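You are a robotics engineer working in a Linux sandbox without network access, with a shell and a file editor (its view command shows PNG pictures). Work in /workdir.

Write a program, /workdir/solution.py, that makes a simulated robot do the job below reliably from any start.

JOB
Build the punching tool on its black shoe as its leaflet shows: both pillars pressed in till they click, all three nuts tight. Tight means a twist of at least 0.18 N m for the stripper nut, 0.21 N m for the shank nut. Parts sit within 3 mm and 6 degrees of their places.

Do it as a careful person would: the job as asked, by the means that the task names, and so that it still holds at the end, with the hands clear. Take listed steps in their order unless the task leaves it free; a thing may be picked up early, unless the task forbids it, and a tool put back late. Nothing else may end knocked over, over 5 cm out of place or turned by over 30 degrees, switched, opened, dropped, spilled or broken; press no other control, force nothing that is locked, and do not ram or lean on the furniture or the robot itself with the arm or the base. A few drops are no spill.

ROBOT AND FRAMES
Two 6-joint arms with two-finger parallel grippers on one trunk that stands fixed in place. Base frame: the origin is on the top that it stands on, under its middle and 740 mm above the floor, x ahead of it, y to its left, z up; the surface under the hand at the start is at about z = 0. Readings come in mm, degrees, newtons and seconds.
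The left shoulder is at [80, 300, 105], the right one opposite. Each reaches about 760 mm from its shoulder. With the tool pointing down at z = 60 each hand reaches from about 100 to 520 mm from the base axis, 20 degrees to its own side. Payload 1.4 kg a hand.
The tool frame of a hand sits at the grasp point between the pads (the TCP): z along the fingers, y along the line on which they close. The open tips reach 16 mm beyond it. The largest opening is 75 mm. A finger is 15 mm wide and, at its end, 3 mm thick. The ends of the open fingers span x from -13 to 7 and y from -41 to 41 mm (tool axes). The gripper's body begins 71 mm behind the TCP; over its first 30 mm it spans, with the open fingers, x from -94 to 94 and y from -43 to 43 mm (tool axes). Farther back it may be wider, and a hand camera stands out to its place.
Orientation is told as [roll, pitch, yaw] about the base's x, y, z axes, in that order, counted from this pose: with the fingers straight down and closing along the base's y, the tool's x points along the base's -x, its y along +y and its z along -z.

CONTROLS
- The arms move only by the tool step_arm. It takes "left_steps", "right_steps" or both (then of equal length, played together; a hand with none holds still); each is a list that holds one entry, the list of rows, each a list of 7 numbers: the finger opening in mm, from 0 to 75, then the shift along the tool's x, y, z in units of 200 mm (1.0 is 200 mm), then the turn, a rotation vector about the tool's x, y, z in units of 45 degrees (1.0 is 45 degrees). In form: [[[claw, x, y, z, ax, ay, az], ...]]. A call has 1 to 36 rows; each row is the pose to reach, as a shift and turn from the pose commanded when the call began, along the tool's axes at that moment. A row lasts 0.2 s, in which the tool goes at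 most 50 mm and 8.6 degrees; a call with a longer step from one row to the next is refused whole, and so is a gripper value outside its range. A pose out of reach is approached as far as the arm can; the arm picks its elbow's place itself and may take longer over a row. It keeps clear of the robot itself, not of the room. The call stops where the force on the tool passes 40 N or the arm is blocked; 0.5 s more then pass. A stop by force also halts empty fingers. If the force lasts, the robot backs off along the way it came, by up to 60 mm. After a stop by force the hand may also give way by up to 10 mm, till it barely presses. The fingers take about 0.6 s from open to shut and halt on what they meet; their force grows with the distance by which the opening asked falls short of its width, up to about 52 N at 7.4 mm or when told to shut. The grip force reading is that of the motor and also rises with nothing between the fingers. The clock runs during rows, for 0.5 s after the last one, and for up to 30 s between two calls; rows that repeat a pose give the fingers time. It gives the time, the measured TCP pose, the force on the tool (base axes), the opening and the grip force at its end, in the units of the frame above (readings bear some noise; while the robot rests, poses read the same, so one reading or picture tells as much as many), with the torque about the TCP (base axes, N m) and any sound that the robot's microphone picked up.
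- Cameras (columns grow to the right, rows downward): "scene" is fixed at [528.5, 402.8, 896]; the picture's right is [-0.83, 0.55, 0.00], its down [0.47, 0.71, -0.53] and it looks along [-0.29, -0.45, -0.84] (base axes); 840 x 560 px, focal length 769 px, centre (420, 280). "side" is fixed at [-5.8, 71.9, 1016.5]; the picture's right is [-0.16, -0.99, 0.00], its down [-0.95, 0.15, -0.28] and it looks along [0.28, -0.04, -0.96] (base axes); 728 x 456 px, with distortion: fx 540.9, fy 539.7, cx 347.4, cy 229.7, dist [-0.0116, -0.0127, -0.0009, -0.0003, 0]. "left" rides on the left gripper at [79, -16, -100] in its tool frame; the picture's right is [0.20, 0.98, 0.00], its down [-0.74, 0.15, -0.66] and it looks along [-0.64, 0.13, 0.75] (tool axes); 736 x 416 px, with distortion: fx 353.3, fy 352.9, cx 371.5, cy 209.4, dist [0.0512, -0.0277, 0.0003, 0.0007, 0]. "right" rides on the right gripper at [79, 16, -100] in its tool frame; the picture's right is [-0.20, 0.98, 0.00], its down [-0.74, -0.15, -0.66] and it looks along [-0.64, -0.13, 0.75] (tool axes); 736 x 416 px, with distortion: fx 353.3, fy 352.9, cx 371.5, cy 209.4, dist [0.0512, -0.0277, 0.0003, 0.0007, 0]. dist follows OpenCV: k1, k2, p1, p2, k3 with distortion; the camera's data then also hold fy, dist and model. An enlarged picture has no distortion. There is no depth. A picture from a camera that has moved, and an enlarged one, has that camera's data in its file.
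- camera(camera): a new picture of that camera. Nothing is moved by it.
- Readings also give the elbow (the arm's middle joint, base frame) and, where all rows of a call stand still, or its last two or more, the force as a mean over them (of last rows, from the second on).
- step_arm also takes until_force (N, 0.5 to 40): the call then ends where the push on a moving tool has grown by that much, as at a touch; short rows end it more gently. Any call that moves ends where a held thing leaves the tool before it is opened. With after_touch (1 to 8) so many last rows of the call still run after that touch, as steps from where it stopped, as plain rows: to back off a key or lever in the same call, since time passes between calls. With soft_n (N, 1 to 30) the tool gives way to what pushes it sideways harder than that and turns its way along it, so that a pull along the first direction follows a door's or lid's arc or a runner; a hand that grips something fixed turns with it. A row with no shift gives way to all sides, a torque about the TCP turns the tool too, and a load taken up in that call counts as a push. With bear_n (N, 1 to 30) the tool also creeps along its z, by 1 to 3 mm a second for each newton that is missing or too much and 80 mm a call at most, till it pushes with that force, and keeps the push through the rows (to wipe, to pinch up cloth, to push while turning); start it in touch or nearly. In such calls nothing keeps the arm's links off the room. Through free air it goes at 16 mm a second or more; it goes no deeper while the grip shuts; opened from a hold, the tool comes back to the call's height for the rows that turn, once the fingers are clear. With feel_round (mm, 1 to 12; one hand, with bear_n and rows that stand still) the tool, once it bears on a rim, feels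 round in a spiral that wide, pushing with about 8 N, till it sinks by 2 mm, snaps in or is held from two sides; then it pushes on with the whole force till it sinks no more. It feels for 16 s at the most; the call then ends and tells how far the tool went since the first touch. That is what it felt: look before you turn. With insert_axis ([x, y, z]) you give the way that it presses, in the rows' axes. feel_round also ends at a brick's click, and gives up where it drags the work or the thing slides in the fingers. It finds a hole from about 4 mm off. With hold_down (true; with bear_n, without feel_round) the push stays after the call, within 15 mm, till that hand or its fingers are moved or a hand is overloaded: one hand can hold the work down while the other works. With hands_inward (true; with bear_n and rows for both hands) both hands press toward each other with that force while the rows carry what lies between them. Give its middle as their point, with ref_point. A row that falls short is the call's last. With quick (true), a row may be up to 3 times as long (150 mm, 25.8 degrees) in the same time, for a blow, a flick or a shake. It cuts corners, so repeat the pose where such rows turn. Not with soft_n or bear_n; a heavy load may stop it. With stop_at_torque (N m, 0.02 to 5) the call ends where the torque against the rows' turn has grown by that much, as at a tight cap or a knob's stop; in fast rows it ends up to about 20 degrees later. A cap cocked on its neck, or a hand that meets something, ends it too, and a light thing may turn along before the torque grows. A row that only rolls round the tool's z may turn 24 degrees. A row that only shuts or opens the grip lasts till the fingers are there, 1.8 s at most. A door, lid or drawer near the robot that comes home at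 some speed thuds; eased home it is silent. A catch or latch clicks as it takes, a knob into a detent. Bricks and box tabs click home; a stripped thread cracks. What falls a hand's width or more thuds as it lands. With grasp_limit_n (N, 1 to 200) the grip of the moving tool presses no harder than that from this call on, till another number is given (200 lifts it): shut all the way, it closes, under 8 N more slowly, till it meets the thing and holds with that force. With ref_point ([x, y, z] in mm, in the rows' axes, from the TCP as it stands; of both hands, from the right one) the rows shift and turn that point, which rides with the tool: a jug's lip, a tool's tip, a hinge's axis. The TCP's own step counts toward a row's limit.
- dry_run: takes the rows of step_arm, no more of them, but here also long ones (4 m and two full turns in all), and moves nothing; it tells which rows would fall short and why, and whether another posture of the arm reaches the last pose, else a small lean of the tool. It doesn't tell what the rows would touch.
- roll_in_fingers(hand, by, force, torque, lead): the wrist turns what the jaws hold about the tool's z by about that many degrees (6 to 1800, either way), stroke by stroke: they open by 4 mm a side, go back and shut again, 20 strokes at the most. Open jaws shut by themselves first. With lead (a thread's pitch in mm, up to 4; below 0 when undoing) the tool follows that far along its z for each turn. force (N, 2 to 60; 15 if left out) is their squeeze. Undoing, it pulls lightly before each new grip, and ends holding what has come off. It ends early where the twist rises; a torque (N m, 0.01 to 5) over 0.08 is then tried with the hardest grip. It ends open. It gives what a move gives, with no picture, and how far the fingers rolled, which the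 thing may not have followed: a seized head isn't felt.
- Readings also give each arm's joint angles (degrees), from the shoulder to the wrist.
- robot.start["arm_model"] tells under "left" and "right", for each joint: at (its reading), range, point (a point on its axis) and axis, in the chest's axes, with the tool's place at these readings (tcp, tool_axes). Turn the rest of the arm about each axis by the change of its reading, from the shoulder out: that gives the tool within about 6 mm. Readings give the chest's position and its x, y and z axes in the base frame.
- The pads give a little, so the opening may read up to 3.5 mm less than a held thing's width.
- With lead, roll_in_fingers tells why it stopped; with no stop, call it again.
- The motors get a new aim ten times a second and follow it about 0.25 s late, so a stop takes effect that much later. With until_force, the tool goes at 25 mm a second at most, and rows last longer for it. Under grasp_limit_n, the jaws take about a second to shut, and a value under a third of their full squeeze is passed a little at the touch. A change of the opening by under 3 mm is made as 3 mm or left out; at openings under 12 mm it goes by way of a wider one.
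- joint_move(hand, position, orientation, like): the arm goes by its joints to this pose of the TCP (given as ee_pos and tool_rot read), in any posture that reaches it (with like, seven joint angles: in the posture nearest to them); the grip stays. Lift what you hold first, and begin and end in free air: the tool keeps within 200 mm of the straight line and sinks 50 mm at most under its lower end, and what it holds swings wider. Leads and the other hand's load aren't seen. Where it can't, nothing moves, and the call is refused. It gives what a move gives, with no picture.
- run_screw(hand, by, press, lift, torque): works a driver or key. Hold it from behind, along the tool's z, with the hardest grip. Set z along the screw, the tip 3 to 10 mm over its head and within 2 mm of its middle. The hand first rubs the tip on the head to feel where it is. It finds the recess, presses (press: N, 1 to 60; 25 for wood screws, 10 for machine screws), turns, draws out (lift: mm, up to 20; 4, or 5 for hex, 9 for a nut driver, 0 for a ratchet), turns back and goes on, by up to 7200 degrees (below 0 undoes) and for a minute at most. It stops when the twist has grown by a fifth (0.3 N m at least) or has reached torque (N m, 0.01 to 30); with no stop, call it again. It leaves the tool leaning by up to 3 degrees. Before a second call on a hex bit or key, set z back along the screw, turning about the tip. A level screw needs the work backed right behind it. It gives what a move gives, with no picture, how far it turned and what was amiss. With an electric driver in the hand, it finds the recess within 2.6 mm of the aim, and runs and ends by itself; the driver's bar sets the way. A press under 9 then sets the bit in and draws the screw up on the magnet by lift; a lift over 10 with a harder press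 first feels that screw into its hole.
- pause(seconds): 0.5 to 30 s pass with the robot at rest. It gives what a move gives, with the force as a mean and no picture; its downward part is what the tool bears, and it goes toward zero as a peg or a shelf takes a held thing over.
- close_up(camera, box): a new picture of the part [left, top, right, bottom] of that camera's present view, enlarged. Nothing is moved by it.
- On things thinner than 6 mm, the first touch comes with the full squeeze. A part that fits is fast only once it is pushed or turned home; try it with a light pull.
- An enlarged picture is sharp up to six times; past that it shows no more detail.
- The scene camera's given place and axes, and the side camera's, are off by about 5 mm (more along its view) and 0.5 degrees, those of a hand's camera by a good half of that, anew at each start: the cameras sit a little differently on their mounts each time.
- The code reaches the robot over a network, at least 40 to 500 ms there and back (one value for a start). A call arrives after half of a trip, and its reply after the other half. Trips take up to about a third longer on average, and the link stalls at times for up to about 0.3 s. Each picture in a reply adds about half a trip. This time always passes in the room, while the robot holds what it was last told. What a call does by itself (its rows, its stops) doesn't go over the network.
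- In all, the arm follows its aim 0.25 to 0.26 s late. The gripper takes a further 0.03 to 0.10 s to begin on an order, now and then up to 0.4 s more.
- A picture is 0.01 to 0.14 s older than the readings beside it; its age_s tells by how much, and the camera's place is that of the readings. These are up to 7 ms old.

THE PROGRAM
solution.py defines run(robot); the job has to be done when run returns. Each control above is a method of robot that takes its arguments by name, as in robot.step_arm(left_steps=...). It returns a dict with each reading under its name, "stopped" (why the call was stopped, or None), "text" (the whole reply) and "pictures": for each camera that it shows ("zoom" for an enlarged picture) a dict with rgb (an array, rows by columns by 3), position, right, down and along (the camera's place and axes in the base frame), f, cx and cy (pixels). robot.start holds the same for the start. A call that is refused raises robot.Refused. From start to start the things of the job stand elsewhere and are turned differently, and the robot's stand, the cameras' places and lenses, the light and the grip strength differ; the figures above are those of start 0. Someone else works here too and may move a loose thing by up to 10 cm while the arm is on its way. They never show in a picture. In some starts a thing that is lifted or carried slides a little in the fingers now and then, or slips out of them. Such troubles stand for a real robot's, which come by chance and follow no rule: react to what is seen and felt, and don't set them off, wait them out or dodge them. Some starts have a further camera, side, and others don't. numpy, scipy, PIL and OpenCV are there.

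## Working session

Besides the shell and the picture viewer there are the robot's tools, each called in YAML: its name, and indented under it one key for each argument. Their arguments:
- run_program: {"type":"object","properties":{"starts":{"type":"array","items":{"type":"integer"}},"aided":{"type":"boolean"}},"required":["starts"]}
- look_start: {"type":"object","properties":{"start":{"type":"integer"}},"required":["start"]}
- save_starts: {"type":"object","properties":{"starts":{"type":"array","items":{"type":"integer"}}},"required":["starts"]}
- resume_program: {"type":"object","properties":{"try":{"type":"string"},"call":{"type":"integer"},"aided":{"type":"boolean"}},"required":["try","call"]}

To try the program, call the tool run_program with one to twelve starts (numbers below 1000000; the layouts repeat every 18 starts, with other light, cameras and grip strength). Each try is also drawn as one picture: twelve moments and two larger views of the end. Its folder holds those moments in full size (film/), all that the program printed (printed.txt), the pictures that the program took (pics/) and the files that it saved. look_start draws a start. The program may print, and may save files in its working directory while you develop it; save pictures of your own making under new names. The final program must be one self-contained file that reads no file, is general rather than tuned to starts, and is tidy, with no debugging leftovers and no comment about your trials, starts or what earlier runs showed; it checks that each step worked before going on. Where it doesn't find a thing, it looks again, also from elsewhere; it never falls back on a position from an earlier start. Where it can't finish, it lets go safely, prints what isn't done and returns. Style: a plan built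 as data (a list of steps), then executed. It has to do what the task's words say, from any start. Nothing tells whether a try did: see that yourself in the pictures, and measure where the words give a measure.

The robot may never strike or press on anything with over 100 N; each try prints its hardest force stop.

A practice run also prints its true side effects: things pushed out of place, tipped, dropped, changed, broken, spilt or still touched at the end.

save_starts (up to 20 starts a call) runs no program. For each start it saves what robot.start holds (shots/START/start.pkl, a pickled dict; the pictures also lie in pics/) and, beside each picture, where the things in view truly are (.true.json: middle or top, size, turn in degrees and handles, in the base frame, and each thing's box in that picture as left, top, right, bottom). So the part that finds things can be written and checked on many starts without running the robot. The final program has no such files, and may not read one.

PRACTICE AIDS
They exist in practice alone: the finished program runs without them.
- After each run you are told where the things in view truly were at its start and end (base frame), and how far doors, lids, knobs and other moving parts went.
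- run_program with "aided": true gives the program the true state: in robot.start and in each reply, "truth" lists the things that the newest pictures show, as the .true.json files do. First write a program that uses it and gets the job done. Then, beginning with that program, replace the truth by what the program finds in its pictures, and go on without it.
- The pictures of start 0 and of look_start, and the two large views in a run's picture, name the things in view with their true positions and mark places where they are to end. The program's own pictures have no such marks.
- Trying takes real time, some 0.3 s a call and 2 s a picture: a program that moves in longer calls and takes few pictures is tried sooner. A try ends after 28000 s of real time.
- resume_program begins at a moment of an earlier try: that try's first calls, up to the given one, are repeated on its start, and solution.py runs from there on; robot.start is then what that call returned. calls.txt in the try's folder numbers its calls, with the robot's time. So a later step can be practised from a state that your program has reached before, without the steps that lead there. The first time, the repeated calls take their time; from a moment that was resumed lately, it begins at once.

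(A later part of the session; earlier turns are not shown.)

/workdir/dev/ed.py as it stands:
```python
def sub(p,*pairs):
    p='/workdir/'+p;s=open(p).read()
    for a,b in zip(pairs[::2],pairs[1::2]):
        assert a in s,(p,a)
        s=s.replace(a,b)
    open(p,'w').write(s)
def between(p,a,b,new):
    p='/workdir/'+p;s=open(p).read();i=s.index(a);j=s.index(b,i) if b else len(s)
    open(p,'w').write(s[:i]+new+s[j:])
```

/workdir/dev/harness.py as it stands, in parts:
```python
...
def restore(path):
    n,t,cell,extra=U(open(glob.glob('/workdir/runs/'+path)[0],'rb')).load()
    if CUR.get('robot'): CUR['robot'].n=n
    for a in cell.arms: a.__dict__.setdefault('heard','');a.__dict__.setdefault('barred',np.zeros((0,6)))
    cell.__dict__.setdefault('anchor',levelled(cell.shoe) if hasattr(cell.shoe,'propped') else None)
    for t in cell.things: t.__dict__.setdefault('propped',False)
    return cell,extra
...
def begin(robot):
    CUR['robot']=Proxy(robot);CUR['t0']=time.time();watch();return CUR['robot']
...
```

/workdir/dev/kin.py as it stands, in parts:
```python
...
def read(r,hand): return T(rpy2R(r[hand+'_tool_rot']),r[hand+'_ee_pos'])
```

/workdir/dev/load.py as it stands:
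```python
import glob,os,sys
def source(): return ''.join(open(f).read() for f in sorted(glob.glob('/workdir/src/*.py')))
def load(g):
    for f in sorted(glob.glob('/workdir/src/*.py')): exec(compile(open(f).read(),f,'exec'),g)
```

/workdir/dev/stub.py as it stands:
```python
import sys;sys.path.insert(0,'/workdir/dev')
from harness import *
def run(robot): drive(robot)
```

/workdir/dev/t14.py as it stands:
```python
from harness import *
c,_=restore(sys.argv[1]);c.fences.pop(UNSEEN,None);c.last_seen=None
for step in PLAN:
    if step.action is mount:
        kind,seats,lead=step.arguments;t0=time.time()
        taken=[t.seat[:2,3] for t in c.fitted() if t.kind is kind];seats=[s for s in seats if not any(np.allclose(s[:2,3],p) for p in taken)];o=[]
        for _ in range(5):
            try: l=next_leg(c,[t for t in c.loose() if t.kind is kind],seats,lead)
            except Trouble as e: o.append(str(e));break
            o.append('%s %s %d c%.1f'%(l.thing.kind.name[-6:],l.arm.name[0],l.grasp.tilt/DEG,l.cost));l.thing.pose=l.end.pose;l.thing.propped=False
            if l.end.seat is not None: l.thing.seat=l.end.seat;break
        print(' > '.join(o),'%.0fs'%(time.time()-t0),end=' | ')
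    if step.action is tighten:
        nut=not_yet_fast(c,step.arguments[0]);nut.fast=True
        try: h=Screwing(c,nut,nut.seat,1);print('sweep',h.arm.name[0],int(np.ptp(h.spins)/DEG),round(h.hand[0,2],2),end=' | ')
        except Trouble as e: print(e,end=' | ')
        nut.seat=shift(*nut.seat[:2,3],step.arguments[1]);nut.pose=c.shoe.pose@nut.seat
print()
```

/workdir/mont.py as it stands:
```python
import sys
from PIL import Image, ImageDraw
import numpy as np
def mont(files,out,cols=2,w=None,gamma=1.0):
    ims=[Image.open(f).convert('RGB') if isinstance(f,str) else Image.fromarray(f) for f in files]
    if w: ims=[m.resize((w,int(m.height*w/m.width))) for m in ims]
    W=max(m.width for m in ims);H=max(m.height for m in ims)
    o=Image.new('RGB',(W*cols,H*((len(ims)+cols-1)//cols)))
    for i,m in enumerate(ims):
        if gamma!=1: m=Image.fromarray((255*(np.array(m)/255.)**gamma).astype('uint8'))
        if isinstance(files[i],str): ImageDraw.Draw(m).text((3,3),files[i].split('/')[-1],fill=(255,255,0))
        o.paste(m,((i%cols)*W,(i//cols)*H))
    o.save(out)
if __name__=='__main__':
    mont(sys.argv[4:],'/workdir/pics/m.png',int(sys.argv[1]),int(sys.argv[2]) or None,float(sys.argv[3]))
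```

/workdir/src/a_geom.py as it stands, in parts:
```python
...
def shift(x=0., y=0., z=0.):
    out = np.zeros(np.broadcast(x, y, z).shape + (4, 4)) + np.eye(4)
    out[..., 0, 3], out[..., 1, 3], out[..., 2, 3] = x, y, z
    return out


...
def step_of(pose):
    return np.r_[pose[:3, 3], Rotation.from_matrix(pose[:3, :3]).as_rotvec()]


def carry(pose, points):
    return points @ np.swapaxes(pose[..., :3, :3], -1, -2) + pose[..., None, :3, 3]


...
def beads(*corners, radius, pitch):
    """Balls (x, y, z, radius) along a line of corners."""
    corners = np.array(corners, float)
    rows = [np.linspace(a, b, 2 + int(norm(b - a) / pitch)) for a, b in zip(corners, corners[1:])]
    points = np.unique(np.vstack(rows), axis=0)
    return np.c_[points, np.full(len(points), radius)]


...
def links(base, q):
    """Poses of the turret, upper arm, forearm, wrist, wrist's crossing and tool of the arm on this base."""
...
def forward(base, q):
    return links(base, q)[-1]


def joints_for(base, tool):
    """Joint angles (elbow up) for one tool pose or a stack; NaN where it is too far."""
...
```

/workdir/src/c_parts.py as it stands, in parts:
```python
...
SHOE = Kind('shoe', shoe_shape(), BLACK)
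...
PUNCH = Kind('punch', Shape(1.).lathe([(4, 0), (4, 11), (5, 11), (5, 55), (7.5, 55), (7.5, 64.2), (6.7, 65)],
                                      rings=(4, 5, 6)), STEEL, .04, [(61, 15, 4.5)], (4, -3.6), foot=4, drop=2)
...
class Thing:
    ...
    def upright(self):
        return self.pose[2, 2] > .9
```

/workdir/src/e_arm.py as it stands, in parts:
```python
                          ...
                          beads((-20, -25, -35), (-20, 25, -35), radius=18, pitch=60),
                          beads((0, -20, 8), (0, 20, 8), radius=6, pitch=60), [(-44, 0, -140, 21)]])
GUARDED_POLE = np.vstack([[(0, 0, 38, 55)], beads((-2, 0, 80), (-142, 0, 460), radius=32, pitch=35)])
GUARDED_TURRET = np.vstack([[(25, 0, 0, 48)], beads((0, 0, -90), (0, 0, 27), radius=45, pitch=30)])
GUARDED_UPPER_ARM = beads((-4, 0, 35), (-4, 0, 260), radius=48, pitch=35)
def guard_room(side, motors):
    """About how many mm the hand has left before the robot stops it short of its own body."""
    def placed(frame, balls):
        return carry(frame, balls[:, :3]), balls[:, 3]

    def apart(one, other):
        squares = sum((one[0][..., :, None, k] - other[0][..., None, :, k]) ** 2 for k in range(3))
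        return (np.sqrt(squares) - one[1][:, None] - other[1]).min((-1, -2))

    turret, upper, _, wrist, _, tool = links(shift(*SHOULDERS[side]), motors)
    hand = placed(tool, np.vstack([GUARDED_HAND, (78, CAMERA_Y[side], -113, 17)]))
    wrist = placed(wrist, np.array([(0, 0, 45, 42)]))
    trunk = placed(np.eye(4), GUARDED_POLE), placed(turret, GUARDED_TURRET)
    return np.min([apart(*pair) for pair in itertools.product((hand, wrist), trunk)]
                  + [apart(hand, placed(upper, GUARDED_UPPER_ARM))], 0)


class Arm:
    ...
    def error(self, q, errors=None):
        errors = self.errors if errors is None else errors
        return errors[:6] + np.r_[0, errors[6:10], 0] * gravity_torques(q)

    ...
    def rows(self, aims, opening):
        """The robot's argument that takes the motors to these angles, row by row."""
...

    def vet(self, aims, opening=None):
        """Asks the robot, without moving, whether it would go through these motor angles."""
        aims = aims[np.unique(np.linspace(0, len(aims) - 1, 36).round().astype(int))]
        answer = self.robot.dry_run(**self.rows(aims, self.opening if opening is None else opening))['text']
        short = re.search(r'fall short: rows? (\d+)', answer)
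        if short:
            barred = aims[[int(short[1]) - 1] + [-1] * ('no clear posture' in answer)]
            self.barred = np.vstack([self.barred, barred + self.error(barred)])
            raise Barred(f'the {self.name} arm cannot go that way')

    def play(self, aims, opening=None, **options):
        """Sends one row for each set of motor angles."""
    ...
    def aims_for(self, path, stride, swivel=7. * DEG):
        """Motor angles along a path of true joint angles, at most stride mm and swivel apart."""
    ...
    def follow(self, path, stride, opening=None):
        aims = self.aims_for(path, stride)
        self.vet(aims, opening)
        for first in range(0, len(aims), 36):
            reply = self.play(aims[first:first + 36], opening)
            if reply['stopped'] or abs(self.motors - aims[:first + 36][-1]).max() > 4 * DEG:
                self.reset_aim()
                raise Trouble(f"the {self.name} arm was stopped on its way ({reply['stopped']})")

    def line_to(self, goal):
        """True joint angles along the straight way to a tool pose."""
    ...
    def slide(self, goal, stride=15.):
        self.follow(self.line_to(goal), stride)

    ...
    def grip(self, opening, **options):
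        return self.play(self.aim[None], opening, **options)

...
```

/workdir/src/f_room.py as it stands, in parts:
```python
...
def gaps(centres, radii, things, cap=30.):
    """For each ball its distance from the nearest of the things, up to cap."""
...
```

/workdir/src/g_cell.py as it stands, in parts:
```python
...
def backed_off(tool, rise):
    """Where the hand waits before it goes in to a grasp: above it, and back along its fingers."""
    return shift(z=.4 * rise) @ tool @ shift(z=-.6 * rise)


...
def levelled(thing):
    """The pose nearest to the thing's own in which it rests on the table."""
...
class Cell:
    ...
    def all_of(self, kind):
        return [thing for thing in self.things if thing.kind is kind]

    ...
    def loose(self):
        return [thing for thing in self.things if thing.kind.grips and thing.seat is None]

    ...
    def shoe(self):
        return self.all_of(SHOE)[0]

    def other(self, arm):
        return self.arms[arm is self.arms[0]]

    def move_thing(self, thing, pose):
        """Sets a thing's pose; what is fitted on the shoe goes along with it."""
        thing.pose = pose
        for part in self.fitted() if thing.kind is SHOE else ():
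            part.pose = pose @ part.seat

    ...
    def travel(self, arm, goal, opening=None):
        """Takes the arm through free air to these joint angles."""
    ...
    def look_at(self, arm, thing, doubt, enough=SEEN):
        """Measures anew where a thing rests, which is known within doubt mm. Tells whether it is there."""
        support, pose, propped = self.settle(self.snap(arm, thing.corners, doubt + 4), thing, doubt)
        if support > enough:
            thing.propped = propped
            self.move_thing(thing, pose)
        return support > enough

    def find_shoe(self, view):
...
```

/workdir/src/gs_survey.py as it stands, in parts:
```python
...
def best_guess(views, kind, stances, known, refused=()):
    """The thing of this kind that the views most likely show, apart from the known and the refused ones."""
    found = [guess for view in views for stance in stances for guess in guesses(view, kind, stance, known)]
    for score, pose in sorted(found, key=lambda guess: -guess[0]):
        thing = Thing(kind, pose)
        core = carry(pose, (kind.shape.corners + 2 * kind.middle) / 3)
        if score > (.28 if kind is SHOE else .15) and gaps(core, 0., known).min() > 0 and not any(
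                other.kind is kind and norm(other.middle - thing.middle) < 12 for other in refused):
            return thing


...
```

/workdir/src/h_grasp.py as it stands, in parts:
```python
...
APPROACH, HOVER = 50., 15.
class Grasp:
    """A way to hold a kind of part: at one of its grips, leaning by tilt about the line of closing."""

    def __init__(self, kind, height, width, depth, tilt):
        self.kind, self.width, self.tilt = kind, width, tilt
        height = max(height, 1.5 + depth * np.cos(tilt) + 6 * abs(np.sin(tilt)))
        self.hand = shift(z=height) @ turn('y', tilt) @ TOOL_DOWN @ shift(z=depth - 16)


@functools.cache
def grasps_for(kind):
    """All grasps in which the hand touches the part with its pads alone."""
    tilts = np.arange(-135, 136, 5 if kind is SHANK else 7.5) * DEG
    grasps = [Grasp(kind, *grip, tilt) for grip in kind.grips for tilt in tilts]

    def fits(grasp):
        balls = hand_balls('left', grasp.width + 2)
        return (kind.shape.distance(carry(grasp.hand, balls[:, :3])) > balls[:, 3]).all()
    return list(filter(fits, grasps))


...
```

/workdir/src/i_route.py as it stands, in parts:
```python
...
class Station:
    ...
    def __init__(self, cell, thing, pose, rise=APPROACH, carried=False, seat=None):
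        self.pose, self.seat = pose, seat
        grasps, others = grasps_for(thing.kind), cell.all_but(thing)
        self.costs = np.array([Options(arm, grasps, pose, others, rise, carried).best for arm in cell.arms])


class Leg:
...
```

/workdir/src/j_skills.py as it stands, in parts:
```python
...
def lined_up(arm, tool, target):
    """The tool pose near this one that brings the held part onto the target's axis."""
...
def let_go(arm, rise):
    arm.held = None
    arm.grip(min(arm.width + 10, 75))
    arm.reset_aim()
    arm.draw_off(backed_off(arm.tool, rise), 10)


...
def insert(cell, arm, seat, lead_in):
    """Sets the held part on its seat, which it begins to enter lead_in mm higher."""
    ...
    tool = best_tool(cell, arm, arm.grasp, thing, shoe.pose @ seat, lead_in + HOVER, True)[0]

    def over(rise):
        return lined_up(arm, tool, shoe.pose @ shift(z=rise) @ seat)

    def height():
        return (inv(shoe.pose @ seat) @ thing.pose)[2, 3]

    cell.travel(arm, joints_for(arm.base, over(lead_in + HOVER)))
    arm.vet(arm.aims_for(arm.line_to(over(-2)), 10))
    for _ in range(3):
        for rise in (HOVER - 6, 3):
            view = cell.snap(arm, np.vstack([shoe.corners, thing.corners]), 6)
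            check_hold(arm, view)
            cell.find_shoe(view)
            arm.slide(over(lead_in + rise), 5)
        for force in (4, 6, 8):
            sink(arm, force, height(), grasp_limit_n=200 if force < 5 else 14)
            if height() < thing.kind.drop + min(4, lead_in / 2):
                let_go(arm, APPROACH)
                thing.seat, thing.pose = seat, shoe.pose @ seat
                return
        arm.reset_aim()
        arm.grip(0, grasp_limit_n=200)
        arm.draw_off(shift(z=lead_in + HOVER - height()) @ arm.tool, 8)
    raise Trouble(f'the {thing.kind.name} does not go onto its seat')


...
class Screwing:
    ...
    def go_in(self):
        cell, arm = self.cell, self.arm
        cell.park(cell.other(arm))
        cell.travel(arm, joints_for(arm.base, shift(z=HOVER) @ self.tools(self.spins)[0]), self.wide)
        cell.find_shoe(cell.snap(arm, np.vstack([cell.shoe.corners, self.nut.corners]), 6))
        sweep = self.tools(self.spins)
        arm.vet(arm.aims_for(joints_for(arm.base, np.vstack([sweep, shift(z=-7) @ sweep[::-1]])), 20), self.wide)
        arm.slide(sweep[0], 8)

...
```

```bash
cd /workdir; export OMP_NUM_THREADS=1; cat > /tmp/t.py <<'EOF'
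import sys;sys.path.insert(0,'/workdir/dev')
from harness import *
D=pickle.load(open('runs/032_start37/probe.pkl','rb'))
for m,k,txt in D:
    if 0<k<len(m) and guard_room('right',m[k])>6: print(np.degrees(m[k]).round(),round(float(guard_room('right',m[k]))),end=' | ')
P=pickle.load(open('runs/028_start19/probe.pkl','rb'));print(type(P),len(P),P[0])
EOF
python /tmp/t.py | cut -c1-3500; ls /tmp/*.py | tr '\n' ' '
```

```text
[100. -12. 133.  58.  -0.   0.] 7 | [109. -13. 113.  79.  -0.  -1.] 17 | [ 70. -25. 137.  68.  -0.  30.] 21 | [ 81. -26. 138.  68.  -0.  31.] 19 | [ 94. -16. 142.  54.  -0.  29.] 14 | [ 94. -24. 137.  67.  -0.  29.] 24 | [105. -22. 136.  66.  -0.  30.] 31 | [108. -27. 138.  68.  -0.  28.] 16 | [115. -14. 145.  48.  -0.  30.] 28 | [119. -23. 139.  63.  -0.  29.] 25 | [124. -27. 139.  69.  -0.  29.] 14 | [ 69. -16. 142.  54.  -0.  59.] 35 | [ 66. -25. 137.  68.  -0.  61.] 18 | [ 78. -18. 140.  58.  -0.  58.] 34 | [ 76. -25. 138.  68.  -0.  61.] 17 | [ 88.  -6. 134.  52.  -0.  58.] 6 | [ 87. -17. 141.  56.  -0.  62.] 35 | [ 86. -25. 137.  67.  -0.  61.] 20 | [ 96. -12. 144.  48.  -0.  61.] 9 | [ 97. -22. 140.  61.  -0.  62.] 23 | [ 98. -27. 139.  69.  -0.  58.] 11 | [109. -22. 144.  58.  -0.  59.] 18 | [126. -23. 151.  52.  -0.  61.] 11 | [ 94. -22. 135.  66.  -0. -41.] 31 | [ 94. -27. 138.  68.  -0. -41.] 12 | [104. -22. 136.  66.  -0. -41.] 30 | [106. -27. 138.  68.  -0. -39.] 12 | [117. -26. 138.  68.  -0. -38.] 16 | [ 67. -27. 143.  64.  -0. 102.] 11 | [ 78. -17. 147.  49.  -0.  98.] 29 | [ 76. -28. 142.  66.  -0. 101.] 13 | [ 86. -18. 145.  53.  -0. 101.] 33 | [ 85. -26. 143.  63.  -0. 100.] 15 | [ 93. -13. 138.  55.  -0.  98.] 12 | [ 94. -15. 146.  49.  -0.  99.] 14 | [ 94. -23. 145.  59.  -0.  99.] 22 | [100. -11. 137.  55.  -0. 100.] 7 | [102.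 -19. 145.  53.  -0.  97.] 34 | [104. -25. 146.  60.  -0.  99.] 14 | [107. -13. 117.  76.  -0. 102.] 8 | [112. -19. 147.  52.  -0.  97.] 33 | [115. -25. 149.  56.  -0. 100.] 13 | [115. -14. 119.  75.  -0. 100.] 16 | [123. -18. 148.  50.  -0.  98.] 36 | [127. -23. 150.  53.  -0. 102.] 17 | <class 'list'> 1528 ('left', array([[ 0.3 , -0.76,  1.99,  1.22, -0.01,  0.02],
       [ 0.24, -0.72,  1.98,  1.22, -0.02,  0.04],
       [ 0.19, -0.69,  1.96,  1.22, -0.03,  0.05],
       [ 0.13, -0.66,  1.94,  1.23, -0.05,  0.07],
       [ 0.07, -0.62,  1.93,  1.23, -0.06,  0.08],
       [ 0.02, -0.59,  1.91,  1.23, -0.07,  0.1 ],
       [-0.04, -0.56,  1.9 ,  1.24, -0.08,  0.12],
       [-0.09, -0.52,  1.88,  1.24, -0.09,  0.13],
       [-0.15, -0.49,  1.86,  1.25, -0.1 ,  0.15],
       [-0.21, -0.46,  1.85,  1.25, -0.11,  0.17],
       [-0.26, -0.43,  1.83,  1.25, -0.12,  0.18],
       [-0.32, -0.39,  1.82,  1.26, -0.13,  0.2 ],
       [-0.37, -0.36,  1.8 ,  1.26, -0.14,  0.21],
       [-0.43, -0.33,  1.78,  1.26, -0.15,  0.23],
       [-0.49, -0.29,  1.77,  1.27, -0.16,  0.25],
       [-0.54, -0.26,  1.75,  1.27, -0.17,  0.26],
       [-0.6 , -0.23,  1.74,  1.28, -0.19,  0.28],
       [-0.65, -0.19,  1.72,  1.28, -0.2 ,  0.3 ],
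       [-0.71, -0.16,  1.7 ,  1.28, -0.21,  0.31],
       [-0.77, -0.13,  1.69,  1.29, -0.22,  0.33],
       [-0.82, -0.1 ,  1.67,  1.29, -0.23,  0.35],
       [-0.88, -0.06,  1.66,  1.29, -0.24,  0.36],
       [-0.94, -0.03,  1.64,  1.3 , -0.25,  0.38],
       [-0.99,  0.  ,  1.62,  1.3 , -0.26,  0.39],
       [-1.05,  0.04,  1.61,  1.31, -0.27,  0.41],
       [-1.1 ,  0.07,  1.59,  1.31, -0.28,  0.43],
       [-1.16,  0.1 ,  1.58,  1.31, -0.29,  0.44],
       [-1.22,  0.14,  1.56,  1.32, -0.3 ,  0.46],
       [-1.27,  0.17,  1.54,  1.32, -0.31,  0.48],
       [-1.33,  0.2 ,  1.53,  1.33, -0.33,  0.49],
       [-1.38,  0.23,  1.51,  1.33, -0.34,  0.51],
       [-1.44,  0.27,  1.5 ,  1.33, -0.35,  0.52],
       [-1.5 ,  0.3 ,  1.48,  1.34, -0.36,  0.54],
       [-1.55,  0.33,  1.47,  1.34, -0.37,  0.56],
       [-1.61,  0.37,  1.45,  1.34, -0.38,  0.57],
       [-1.66,  0.4 ,  1.43,  1.35, -0.39,  0.59]]), 75.0, 'every row is in reach', array([-0.35, -0.79,  2.01,  1.21,  0.  , -0.  ]))
/tmp/a.py /tmp/e.py /tmp/t.py 
```

```bash
cd /workdir; export OMP_NUM_THREADS=1; cat > /tmp/t.py <<'EOF'
import sys;sys.path.insert(0,'/workdir/dev')
from harness import *
from scipy.optimize import minimize
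D=pickle.load(open('runs/032_start37/probe.pkl','rb'));OK=[];BAD=[]
for m,k,txt in D:
    if k>0: OK+=list(m[:k][-6:])
    if 0<k<len(m) and guard_room('right',m[k])>6 and m[k][2]>134*DEG: BAD.append(m[k])
for m,ok,txt in pickle.load(open('runs/031_start37/probe.pkl','rb')):
    if ok: OK.append(m)
    elif 'no clear' in txt and guard_room('right',m)>8 and m[2]>125*DEG: pass
n=len(OK)
for r in ('028_start19','028_start27'):
  for side,path,op,txt,*_ in pickle.load(open('runs/%s/probe.pkl'%r,'rb')):
    s=re.search(r'fall short: rows? (\d+)',txt);p=path[:int(s[1])-1] if s else path
    p=p[p[:,2]>125*DEG][::2]
    OK+=list(p*([-1,1,1,1,-1,-1] if side=='left' else 1))
OK=np.array(OK);BAD=np.array(BAD);TO,TB=forward(shift(z=105),OK),forward(shift(z=105),BAD)
keep=(np.hypot(TO[:,0,3],TO[:,1,3])<220)&(TO[:,2,3]<130)&(TO[:,2,3]>0);TO=TO[keep];print(n,len(TO),len(BAD))
def d(x,T):
    P=carry(T,np.array([[x[0],x[1],x[2]],[x[0],-x[1],x[2]]]));e=np.stack([abs(P[...,0]-x[7])-x[3],abs(P[...,1])-x[4],P[...,2]-x[5]],-1)
    return (norm(e.clip(0),axis=-1)+e.max(-1).clip(None,0)).min(1)-x[6]
def cost(x): return np.mean(np.log1p((d(x,TB)+2)**2/4))+np.sum(np.log1p((d(x,TO).clip(None,0))**2/4))/60
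rng=np.random.default_rng(0);R=[]
for _ in range(40):
    x0=np.r_[rng.uniform(-100,80),rng.uniform(0,40),rng.uniform(-120,16),rng.uniform(0,60),rng.uniform(0,110),rng.uniform(0,150),rng.uniform(10,50),0]
    r=minimize(cost,x0,method='Powell',options=dict(maxfev=2500));R.append((r.fun,r.x))
for f,x in sorted(R,key=lambda r:r[0])[:6]: print(round(f,2),x.round(),'bad',np.percentile(d(x,TB),[5,50,95]).round(),'ok<-3',(d(x,TO)<-3).sum())
EOF
python /tmp/t.py
```

```text
985 5420 41
2.59 [-10.  31.  10.  38. 123.  52.   6.  -7.] bad [-2.  1. 49.] ok<-3 3
2.64 [ -9.  33.  -7.  59. 136.  84. -10.  -0.] bad [-2. -0. 49.] ok<-3 5
2.68 [-10.  37.   4.   8.  78.  16.  56.  -3.] bad [-5.  2. 39.] ok<-3 4
2.7 [-10.  37.   6.  10.  82.  17.  52.  -3.] bad [-5.  2. 40.] ok<-3 5
2.7 [-10.  37.   3.   9.  82.  18.  53.  -3.] bad [-4.  3. 40.] ok<-3 3
2.7 [ -4.  36.  -6.  17. 103.  48.  27.  -7.] bad [-3.  2. 53.] ok<-3 2
```

```bash
cd /workdir; cat > solution.py <<'EOF'
import sys;sys.path.insert(0,'/workdir/dev')
from harness import *
def run(robot):
    raw=robot;robot=begin(robot);c,_=restore('030_start37/ck/0*_s03.pkl');a=c.arms[1];bar=c.all_of(BAR)[0];data=[];out=open('o.txt','w')
    print(a.width,file=out)
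    for op in (46,36,10):
      a.grip(op)
      for along in (35,20,0):
        o=[]
        for tilt in (-7,0,7,15):
            g=Grasp(BAR,*BAR.grips[0],tilt*DEG);t=levelled(bar)@shift(x=along)@g.hand
            q=joints_for(a.base,np.array([backed_off(t,rise) for rise in range(110,-1,-10)]));m=q-a.error(q)
            hi=np.array([60*DEG,-20*DEG,110*DEG,80*DEG,0,m[0,5]])
            path=np.vstack([np.linspace(a.aim,hi,12)[1:],np.linspace(hi,m[0],12)[1:-1],m])
            txt=raw.dry_run(**a.rows(path,op))['text'];s=re.search(r'fall short: rows? (\d+)',txt)
            o.append(110-10*(int(s[1])-22) if s else 'ok')
        print(op,along,o,file=out)
    out.close()
EOF
```

```text
(no output)
```

resume_program:
  try: "030_start37"
  call: 220

```text
start 37: the program ran to its end; ended at 296 s after 39 calls; force stops 0; side effects: none; picture: runs/033_start37/film.png
truly, at the start (base frame, mm): die shoe middle [295.0, -7.0, 28.0], turned -164.0 degrees; die spring middle [159.0, 119.0, 22.0], turned 37.0 degrees; die spring middle [143.0, 15.0, 22.0], turned 134.0 degrees; round die middle [382.0, 171.0, 11.0], turned 156.0 degrees; stripper bar middle [-10.0, -200.0, 5.0], turned 168.0 degrees; punch plate middle [262.0, -430.0, 13.0], turned -9.0 degrees; round punch middle [300.0, 145.0, 37.0], turned -90.0 degrees; guide pillar middle [343.0, 178.0, 11.0], turned 162.0 degrees; stripper nut middle [334.0, -258.0, 7.0], turned 46.0 degrees; guide pillar middle [136.0, -80.0, 11.0], turned -148.0 degrees; stripper nut middle [185.0, -158.0, 7.0], turned 145.0 degrees; shank nut middle [289.0, -159.0, 15.0], turned -136.0 degrees; round stone middle [284.0, 322.0, 10.0], turned -90.0 degrees; hexagon stone middle [286.0, 378.0, 9.0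], turned -76.0 degrees; small round stone middle [232.0, 350.0, 9.0], turned -90.0 degrees; hexagon stone middle [178.0, 320.0, 9.0], turned -50.0 degrees
truly, at the end (base frame, mm): die shoe middle [295.0, -7.0, 28.0], turned -164.0 degrees; die spring middle [159.0, 119.0, 22.0], turned 37.0 degrees; die spring middle [143.0, 15.0, 22.0], turned 134.0 degrees; round die middle [295.0, -8.0, 21.0], turned 7.0 degrees; stripper bar middle [-10.0, -200.0, 5.0], turned 168.0 degrees; punch plate middle [262.0, -430.0, 13.0], turned -9.0 degrees; round punch middle [300.0, 145.0, 37.0], turned -90.0 degrees; guide pillar middle [343.0, 178.0, 11.0], turned 162.0 degrees; stripper nut middle [334.0, -258.0, 7.0], turned 46.0 degrees; guide pillar middle [136.0, -80.0, 11.0], turned -148.0 degrees; stripper nut middle [185.0, -158.0, 7.0], turned 145.0 degrees; shank nut middle [289.0, -159.0, 15.0], turned -136.0 degrees; punching tool leaflet middle [509.0, -50.0, 133.0], turned -90.0 degrees; round stone middle [284.0, 322.0, 10.0], turned -90.0 degrees; hexagon stone middle [178.0, 320.0, 9.0], turned -50.0 degrees; small round stone middle [232.0, 350.0, 9.0], turned -90.0 degrees
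```

```bash
cd /workdir; cat runs/033_start37/o.txt
```

```text
75.0
46 35 ['ok', 'ok', 'ok', 70]
46 20 [10, 0, 'ok', 80]
46 0 [20, 20, 10, 10]
36 35 ['ok', 'ok', 'ok', 70]
36 20 [0, 'ok', 'ok', 80]
36 0 [0, 0, 0, 0]
10 35 ['ok', 'ok', 'ok', 70]
10 20 ['ok', 'ok', 'ok', 80]
10 0 ['ok', 'ok', 'ok', 'ok']
```

```bash
cd /workdir; export OMP_NUM_THREADS=1; cat > /tmp/e.py <<'EOF'
from ed import *
sub('src/e_arm.py',
'beads((0, -20, 8), (0, 20, 8), radius=6, pitch=60), [(-44, 0, -140, 21)]])',
'[(-8, -21, 6, 6), (-8, 21, 6, 6), (-44, 0, -140, 21)]])',
'GUARDED_TURRET =','GUARDED_FOOT = beads((0, -75, -95), (0, 75, -95), radius=54, pitch=35)\nGUARDED_TURRET =',
'''    turret, upper, _, wrist, _, tool = links(shift(*SHOULDERS[side]), motors)
''','''    shoulder = shift(*SHOULDERS[side])
    turret, upper, _, wrist, _, tool = links(shoulder, motors)
''',
'''                  + [apart(hand, placed(upper, GUARDED_UPPER_ARM))], 0)''',
'''                  + [apart(hand, placed(upper, GUARDED_UPPER_ARM)), apart(hand, placed(shoulder, GUARDED_FOOT))], 0)''',
'''    def vet(self, aims, opening=None):
        """Asks the robot, without moving, whether it would go through these motor angles."""
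''','''    def vet(self, aims):
        """Asks the robot, without moving, whether it would go through these motor angles with the fingers as they are."""
''',
'''self.rows(aims, self.opening if opening is None else opening))['text']''','''self.rows(aims, self.opening))['text']''',
'''        aims = self.aims_for(path, stride)
        self.vet(aims, opening)
        for first in range(0, len(aims), 36):
            reply = self.play(aims[first:first + 36], opening)
''','''        """Goes along true joint angles in free air. A miss at the end shows how the robot's command has drifted."""
        if opening is not None and abs(opening - self.opening) > 1:
            self.grip(opening)
        aims = self.aims_for(path, stride)
        self.vet(aims)
        for first in range(0, len(aims), 36):
            reply = self.play(aims[first:first + 36])
''',
'''on its way ({reply['stopped']})")
''','''on its way ({reply['stopped']})")
        self.aim = self.aim + .6 * np.clip(self.joints - path[-1], -DEG, DEG)
''')
sub('src/j_skills.py',
'''sweep[::-1]])), 20), self.wide)''','''sweep[::-1]])), 20))''',
'''    def height():
        return (inv(shoe.pose @ seat) @ thing.pose)[2, 3]
''','''    def height():
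        return (inv(shoe.pose @ seat) @ thing.pose)[2, 3]

    def miss():
        rim = carry(thing.pose, thing.kind.shape.corners * [1, 1, 0])
        return norm(rim - carry(lined_up(arm, arm.tool, shoe.pose @ shift(z=height()) @ seat) @ arm.hold,
                                thing.kind.shape.corners * [1, 1, 0]), axis=1).max()
''',
'''        for force in (4, 6, 8):
''','''        for rise in (2, 3, 2, 3):
            if miss() > 1:
                arm.slide(over(lead_in + rise), 5)
        for force in (4, 6, 8):
''',
'''            if height() < thing.kind.drop + min(4, lead_in / 2):
                let_go(arm, APPROACH)
                thing.seat, thing.pose = seat, shoe.pose @ seat
                return
''','''            if height() < thing.kind.drop + min(4, lead_in / 3):
                let_go(arm, APPROACH)
                thing.seat, thing.pose = seat, shoe.pose @ seat
                return
            if height() > lead_in - 2.5:
                break
''')
between('src/j_skills.py','    def miss():','    cell.travel(arm, joints_for(arm.base, over(lead_in + HOVER)))','''    def miss():
        step = step_of(inv(lined_up(arm, arm.tool, shoe.pose @ shift(z=height()) @ seat) @ arm.hold) @ thing.pose)
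        return norm(step[:2]) + abs(step[5]) * thing.kind.size[0] / 3

''')
sub('src/h_grasp.py',
'''    """A way to hold a kind of part: at one of its grips, leaning by tilt about the line of closing."""

    def __init__(self, kind, height, width, depth, tilt):
        self.kind, self.width, self.tilt = kind, width, tilt
''','''    """A way to hold a kind of part: at one of its grips, leaning by tilt about the line of closing.

    A flat part may be held aside from its middle, though only to lay it down elsewhere.
    """

    def __init__(self, kind, height, width, depth, tilt, aside=0.):
        self.kind, self.width, self.tilt, self.aside = kind, width, tilt, aside
''',
'self.hand = shift(z=height) @','self.hand = shift(x=aside, z=height) @',
'''    grasps = [Grasp(kind, *grip, tilt) for grip in kind.grips for tilt in tilts]
''','''    asides = [0] if kind.round else [0, -18, 18, -34, 34]
    grasps = [Grasp(kind, *grip, tilt, aside) for grip, tilt, aside in itertools.product(kind.grips, tilts, asides)]
''',
'''carried).best for arm in cell.arms])
''','''carried).best for arm in cell.arms])
        self.costs += [np.inf if grasp.aside and carried else abs(grasp.aside) / 30 for grasp in grasps]
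''')
sub('src/g_cell.py',
'''        if support > enough:
            thing.propped = propped
            self.move_thing(thing, pose)
        return support > enough
''','''        others = [other for other in self.loose() if other is not thing and other.kind is not PUNCH]
        there = support > enough and not Thing(thing.kind, pose).overlaps(others)
        if there:
            thing.propped = propped
            self.move_thing(thing, pose)
        return there
''')
sub('src/gs_survey.py',
'''        core = carry(pose, (kind.shape.corners + 2 * kind.middle) / 3)
        if score > (.28 if kind is SHOE else .15) and gaps(core, 0., known).min() > 0 and not any(''',
'''        if score > (.28 if kind is SHOE else .15) and not thing.overlaps(known) and not any(''')
sub('src/c_parts.py',
'''        return self.pose[2, 2] > .9
''','''        return self.pose[2, 2] > .9

    def overlaps(self, things):
        return gaps((self.corners + 2 * self.middle) / 3, 0., things).min() < 0
''')
EOF
cd dev; PYTHONPATH=. python /tmp/e.py; cd ..; cat > /tmp/t.py <<'EOF'
import sys;sys.path.insert(0,'/workdir/dev')
from harness import *
ok=[];bad=[]
for r in ('028_start19','028_start27'):
  for side,path,op,txt,*_ in pickle.load(open('runs/%s/probe.pkl'%r,'rb')):
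    s=re.search(r'fall short: rows? (\d+)',txt);p=path[:int(s[1])-1] if s else path
    if len(p): ok.append(guard_room(side,p).min())
    if s and 'body' in txt: bad.append(guard_room(side,path[int(s[1])-1]))
print(np.percentile(ok,[1,5,20,50]),np.percentile(bad,[5,50,80,95]))
EOF
python /tmp/t.py; python dev/t14.py '030_start37/ck/*s02.pkl'
```

```text
[-10.42  -4.12   0.41   9.31] [-16.19  -1.98   4.73  22.81]
die l 0 c4.3 0s | there is no way to bring the stripper bar to its seat 0s | er nut r 14 c1.8 1s | sweep l 240 0.0 | er nut r 14 c2.0 0s | sweep l 240 0.0 | pillar r 67 c7.3 1s | pillar l 59 c9.3 4s | spring l 22 c2.7 1s | spring l 29 c3.2 0s |  plate r -7 c3.5 0s | punch l 22 c3.8 0s | nk nut l 59 c8.5 6s | sweep l 240 0.0 | Traceback (most recent call last):
  File "/tmp/e.py", line 68, in <module>
    sub('src/h_grasp.py',
    ~~~^^^^^^^^^^^^^^^^^^
    '''    """A way to hold a kind of part: at one of its grips, leaning by tilt about the line of closing."""
    ^^^^^^^^^^^^^^^^^^^^^^^^^^^^^^^^^^^^^^^^^^^^^^^^^^^^^^^^^^^^^^^^^^^^^^^^^^^^^^^^^^^^^^^^^^^^^^^^^^^^^^^^^^
    ...<18 lines>...
            self.costs += [np.inf if grasp.aside and carried else abs(grasp.aside) / 30 for grasp in grasps]
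            ^^^^^^^^^^^^^^^^^^^^^^^^^^^^^^^^^^^^^^^^^^^^^^^^^^^^^^^^^^^^^^^^^^^^^^^^^^^^^^^^^^^^^^^^^^^^^^^^
    ''')
    ^^^^
  File "/workdir/dev/ed.py", line 4, in sub
    assert a in s,(p,a)
           ^^^^^^
AssertionError: ('/workdir/src/h_grasp.py', 'carried).best for arm in cell.arms])\n')
```

```bash
cd /workdir; export OMP_NUM_THREADS=1; python - <<'EOF'
s=open('/tmp/e.py').read()
s='from ed import *\n'+s[s.index("sub('src/h_grasp.py'"):]
s=s.replace(""",
'''carried).best for arm in cell.arms])
''',""",""")
sub('src/i_route.py',
'''carried).best for arm in cell.arms])
''',""")
open('/tmp/e.py','w').write(s)
EOF
cd dev; PYTHONPATH=. python /tmp/e.py; cd ..; python dev/t14.py '030_start37/ck/*s02.pkl'; cp dev/stub.py solution.py
```

```text
die l 0 c4.3 0s | er bar r 0 c5.3 > er bar r 0 c2.9 1s | er nut r 14 c1.9 1s | sweep l 240 0.0 | er nut r 14 c2.1 1s | sweep l 240 0.0 | pillar r 67 c7.3 1s | pillar l 59 c9.3 4s | spring l 22 c2.7 1s | spring l 29 c3.2 0s |  plate r -7 c3.5 0s | punch l 22 c3.8 0s | nk nut l 59 c8.5 7s | sweep l 240 0.0 | 
```

run_program:
  starts: [37,42,38,39]

```text
start 37: the program ran to its end; ended at 1176 s after 873 calls; force stops 0; side effects: none; picture: runs/034_start37/film.png
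truly, at the start (base frame, mm): die shoe middle [295.0, -7.0, 28.0], turned -164.0 degrees; die spring middle [159.0, 119.0, 22.0], turned 37.0 degrees; die spring middle [143.0, 15.0, 22.0], turned 134.0 degrees; round die middle [382.0, 171.0, 11.0], turned 156.0 degrees; stripper bar middle [-10.0, -200.0, 5.0], turned 168.0 degrees; punch plate middle [262.0, -430.0, 13.0], turned -9.0 degrees; round punch middle [300.0, 145.0, 37.0], turned -90.0 degrees; guide pillar middle [343.0, 178.0, 11.0], turned 162.0 degrees; stripper nut middle [334.0, -258.0, 7.0], turned 46.0 degrees; guide pillar middle [136.0, -80.0, 11.0], turned -148.0 degrees; stripper nut middle [185.0, -158.0, 7.0], turned 145.0 degrees; shank nut middle [289.0, -159.0, 15.0], turned -136.0 degrees; round stone middle [284.0, 322.0, 10.0], turned -90.0 degrees; hexagon stone middle [286.0, 378.0, 9.0], turned -76.0 degrees; small round stone middle [232.0, 350.0, 9.0], turned -90.0 degrees; hexagon stone middle [178.0, 320.0, 9.0], turned -50.0 degrees
truly, at the end (base frame, mm): die shoe middle [295.0, -8.0, 28.0], turned -164.0 degrees; die spring middle [242.0, -23.0, 46.0], turned 36.0 degrees; die spring middle [348.0, 7.0, 46.0], turned 165.0 degrees; round die middle [296.0, -7.0, 21.0], turned 6.0 degrees; stripper bar middle [295.0, -8.0, 39.0], turned -163.0 degrees; punch plate middle [295.0, -7.0, 81.0], turned 16.0 degrees; round punch middle [295.0, -8.0, 72.0], turned -103.0 degrees; guide pillar middle [348.0, 8.0, 55.0], turned -143.0 degrees; stripper nut middle [304.0, -36.0, 51.0], turned 99.0 degrees; guide pillar middle [242.0, -23.0, 55.0], turned -59.0 degrees; stripper nut middle [287.0, 21.0, 51.0], turned 79.0 degrees; shank nut middle [295.0, -8.0, 107.0],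 turned -125.0 degrees; small round stone middle [232.0, 350.0, 9.0], turned -90.0 degrees; hexagon stone middle [178.0, 320.0, 9.0], turned -50.0 degrees; hexagon stone middle [286.0, 378.0, 9.0], turned -76.0 degrees; round stone middle [284.0, 322.0, 10.0], turned -90.0 degrees
! 10 550 the pillar does not go onto its seat mount/attempt/insert
DONE t 1175.7 real 1530

start 42: the program ran to its end; ended at 787 s after 591 calls; force stops 0; side effects: punch pillar1 is still touched; picture: runs/034_start42/film.png
truly, at the start (base frame, mm): die shoe middle [273.0, -194.0, 28.0], turned -89.0 degrees; die spring middle [307.0, 8.0, 22.0], turned -6.0 degrees; die spring middle [118.0, -154.0, 22.0], turned -71.0 degrees; round die middle [204.0, -64.0, 11.0], turned -74.0 degrees; stripper bar middle [402.0, -411.0, 5.0], turned -124.0 degrees; punch plate middle [179.0, -359.0, 13.0], turned -85.0 degrees; round punch middle [350.0, 45.0, 37.0], turned -90.0 degrees; guide pillar middle [404.0, -130.0, 11.0], turned -18.0 degrees; stripper nut middle [309.0, -392.0, 7.0], turned 7.0 degrees; guide pillar middle [396.0, 93.0, 11.0], turned 87.0 degrees; stripper nut middle [251.0, -58.0, 7.0], turned 171.0 degrees; shank nut middle [249.0, -425.0, 15.0], turned 25.0 degrees; hexagon stone middle [336.0, 278.0, 9.0], turned -76.0 degrees; round stone middle [334.0, 222.0, 10.0], turned -90.0 degrees; small round stone middle [282.0, 250.0, 9.0], turned -90.0 degrees; square stone middle [230.0, 280.0, 9.0], turned -70.0 degrees
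truly, at the end (base frame, mm): die shoe middle [273.0, -194.0, 28.0], turned -89.0 degrees; die spring middle [307.0, 8.0, 22.0], turned -6.0 degrees; die spring middle [118.0, -154.0, 22.0], turned -71.0 degrees; round die middle [272.0, -194.0, 21.0], turned -57.0 degrees; stripper bar middle [273.0, -194.0, 39.0], turned -89.0 degrees; punch plate middle [179.0, -359.0, 13.0], turned -85.0 degrees; round punch middle [350.0, 45.0, 37.0], turned -90.0 degrees; guide pillar middle [268.0, -135.0, 95.0], turned 149.0 degrees; stripper nut middle [243.0, -195.0, 51.0], turned 55.0 degrees; guide pillar middle [396.0, 93.0, 11.0], turned 87.0 degrees; stripper nut middle [303.0, -193.0, 51.0], turned 138.0 degrees; shank nut middle [249.0, -425.0, 15.0], turned 25.0 degrees; square stone middle [230.0, 280.0, 9.0], turned -70.0 degrees; small round stone middle [282.0, 250.0, 9.0], turned -90.0 degrees; hexagon stone middle [228.0, 220.0, 9.0], turned -50.0 degrees; hexagon stone middle [336.0, 278.0, 9.0], turned -76.0 degrees
! 4 245 the stripper nut does not go onto its seat mount/attempt/insert
! 4 309 the stripper nut does not go onto its seat mount/attempt/insert
! 8 577 the pillar does not go onto its seat mount/attempt/insert
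! 8 581 the right hand has no room to hold the pillar recover/set_down/attempt/bring_over
! 8 583 the right hand has no room to hold the pillar recover/set_down/attempt/bring_over
! 8 585 the right hand has no room to hold the pillar recover/set_down/attempt/bring_over
! 8 587 the right hand has no room to hold the pillar recover/set_down/attempt/bring_over
GAVE UP at 8 stand the first pillar in its bore

start 38: the program ran to its end; ended at 955 s after 689 calls; force stops 0; side effects: none; picture: runs/034_start38/film.png
truly, at the start (base frame, mm): die shoe middle [217.0, 88.0, 28.0], turned 106.0 degrees; die spring middle [347.0, -73.0, 22.0], turned -74.0 degrees; die spring middle [315.0, 206.0, 22.0], turned 25.0 degrees; round die middle [348.0, 50.0, 11.0], turned 76.0 degrees; stripper bar middle [440.0, -64.0, 5.0], turned 4.0 degrees; punch plate middle [373.0, -275.0, 13.0], turned 91.0 degrees; round punch middle [400.0, 145.0, 37.0], turned -90.0 degrees; guide pillar middle [325.0, -155.0, 11.0], turned -147.0 degrees; stripper nut middle [462.0, -291.0, 7.0], turned 10.0 degrees; guide pillar middle [426.0, 60.0, 11.0], turned -130.0 degrees; stripper nut middle [443.0, -178.0, 7.0], turned -179.0 degrees; shank nut middle [57.0, -143.0, 15.0], turned 28.0 degrees; round stone middle [384.0, 322.0, 10.0], turned -90.0 degrees; hexagon stone middle [386.0, 378.0, 9.0], turned -76.0 degrees; small round stone middle [332.0, 350.0, 9.0], turned -90.0 degrees; hexagon stone middle [278.0, 320.0, 9.0], turned -50.0 degrees
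truly, at the end (base frame, mm): die shoe middle [217.0, 88.0, 28.0], turned 106.0 degrees; die spring middle [347.0, -73.0, 22.0], turned -74.0 degrees; die spring middle [315.0, 206.0, 22.0], turned 25.0 degrees; round die middle [217.0, 87.0, 21.0], turned 62.0 degrees; stripper bar middle [218.0, 87.0, 39.0], turned 106.0 degrees; punch plate middle [373.0, -275.0, 13.0], turned 91.0 degrees; round punch middle [400.0, 145.0, 37.0], turned -90.0 degrees; guide pillar middle [255.0, -119.0, 11.0], turned -161.0 degrees; stripper nut middle [246.0, 96.0, 51.0], turned 57.0 degrees; guide pillar middle [202.0, 140.0, 55.0], turned 75.0 degrees; stripper nut middle [188.0, 79.0, 51.0], turned -154.0 degrees; shank nut middle [57.0, -143.0, 15.0], turned 28.0 degrees; hexagon stone middle [276.0, 320.0, 9.0], turned -49.0 degrees; round stone middle [384.0, 322.0, 10.0], turned -90.0 degrees; small round stone middle [332.0, 350.0, 9.0], turned -90.0 degrees; square stone middle [280.0, 380.0, 9.0], turned -70.0 degrees
! 8 427 the shoe is not where it was mount/attempt/insert/find_shoe
! 10 517 the shoe is not where it was mount/attempt/insert/find_shoe
! 10 554 the shoe is not where it was mount/attempt/insert/find_shoe
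! 10 594 the shoe is not where it was mount/attempt/insert/find_shoe
! 10 631 the shoe is not where it was mount/attempt/insert/find_shoe
! 10 668 the shoe is not where it was mount/attempt/insert/find_shoe
GAVE UP at 10 stand the second pillar in its bore

start 39: the program ran to its end; ended at 1022 s after 626 calls; force stops 0; side effects: punch pillar1 is still touched; picture: runs/034_start39/film.png
truly, at the start (base frame, mm): die shoe middle [340.0, -41.0, 28.0], turned -169.0 degrees; die spring middle [172.0, 180.0, 22.0], turned -67.0 degrees; die spring middle [298.0, 172.0, 22.0], turned -22.0 degrees; round die middle [100.0, -64.0, 11.0], turned -31.0 degrees; stripper bar middle [143.0, -235.0, 5.0], turned 84.0 degrees; punch plate middle [170.0, -396.0, 13.0], turned -88.0 degrees; round punch middle [350.0, 95.0, 37.0], turned -90.0 degrees; guide pillar middle [360.0, 185.0, 11.0], turned 159.0 degrees; stripper nut middle [130.0, -123.0, 7.0], turned -70.0 degrees; guide pillar middle [153.0, -28.0, 11.0], turned -5.0 degrees; stripper nut middle [211.0, -89.0, 7.0], turned 55.0 degrees; shank nut middle [322.0, -143.0, 15.0], turned 3.0 degrees; round stone middle [334.0, 272.0, 10.0], turned -90.0 degrees; hexagon stone middle [336.0, 328.0, 9.0], turned -76.0 degrees; small round stone middle [282.0, 300.0, 9.0], turned -90.0 degrees; square stone middle [230.0, 330.0, 9.0], turned -70.0 degrees
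truly, at the end (base frame, mm): die shoe middle [340.0, -41.0, 28.0], turned -169.0 degrees; die spring middle [172.0, 180.0, 22.0], turned -67.0 degrees; die spring middle [298.0, 172.0, 22.0], turned -22.0 degrees; round die middle [340.0, -40.0, 21.0], turned -140.0 degrees; stripper bar middle [340.0, -40.0, 39.0], turned 11.0 degrees; punch plate middle [170.0, -396.0, 13.0], turned -88.0 degrees; round punch middle [350.0, 95.0, 37.0], turned -90.0 degrees; guide pillar middle [390.0, -32.0, 78.0], turned 101.0 degrees; stripper nut middle [346.0, -70.0, 51.0], turned -155.0 degrees; guide pillar middle [286.0, -51.0, 55.0], turned 159.0 degrees; stripper nut middle [334.0, -11.0, 51.0], turned 41.0 degrees; shank nut middle [322.0, -143.0, 15.0], turned 3.0 degrees; punching tool leaflet middle [555.0, -79.0, 133.0], turned -86.0 degrees; square stone middle [230.0, 330.0, 9.0], turned -70.0 degrees; hexagon stone middle [228.0, 270.0, 9.0], turned -50.0 degrees; small round stone middle [282.0, 300.0, 9.0], turned -90.0 degrees
! 10 448 the pillar has slipped out of the fingers mount/set_down/attempt/bring_over
! 10 538 the pillar does not go onto its seat mount/attempt/insert
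! 10 618 the pillar does not go onto its seat mount/attempt/insert
! 10 622 the right hand has no room to hold the pillar recover/set_down/attempt/bring_over
! 10 624 the right hand has no room to hold the pillar recover/set_down/attempt/bring_over
GAVE UP at 10 stand the second pillar in its bore
```

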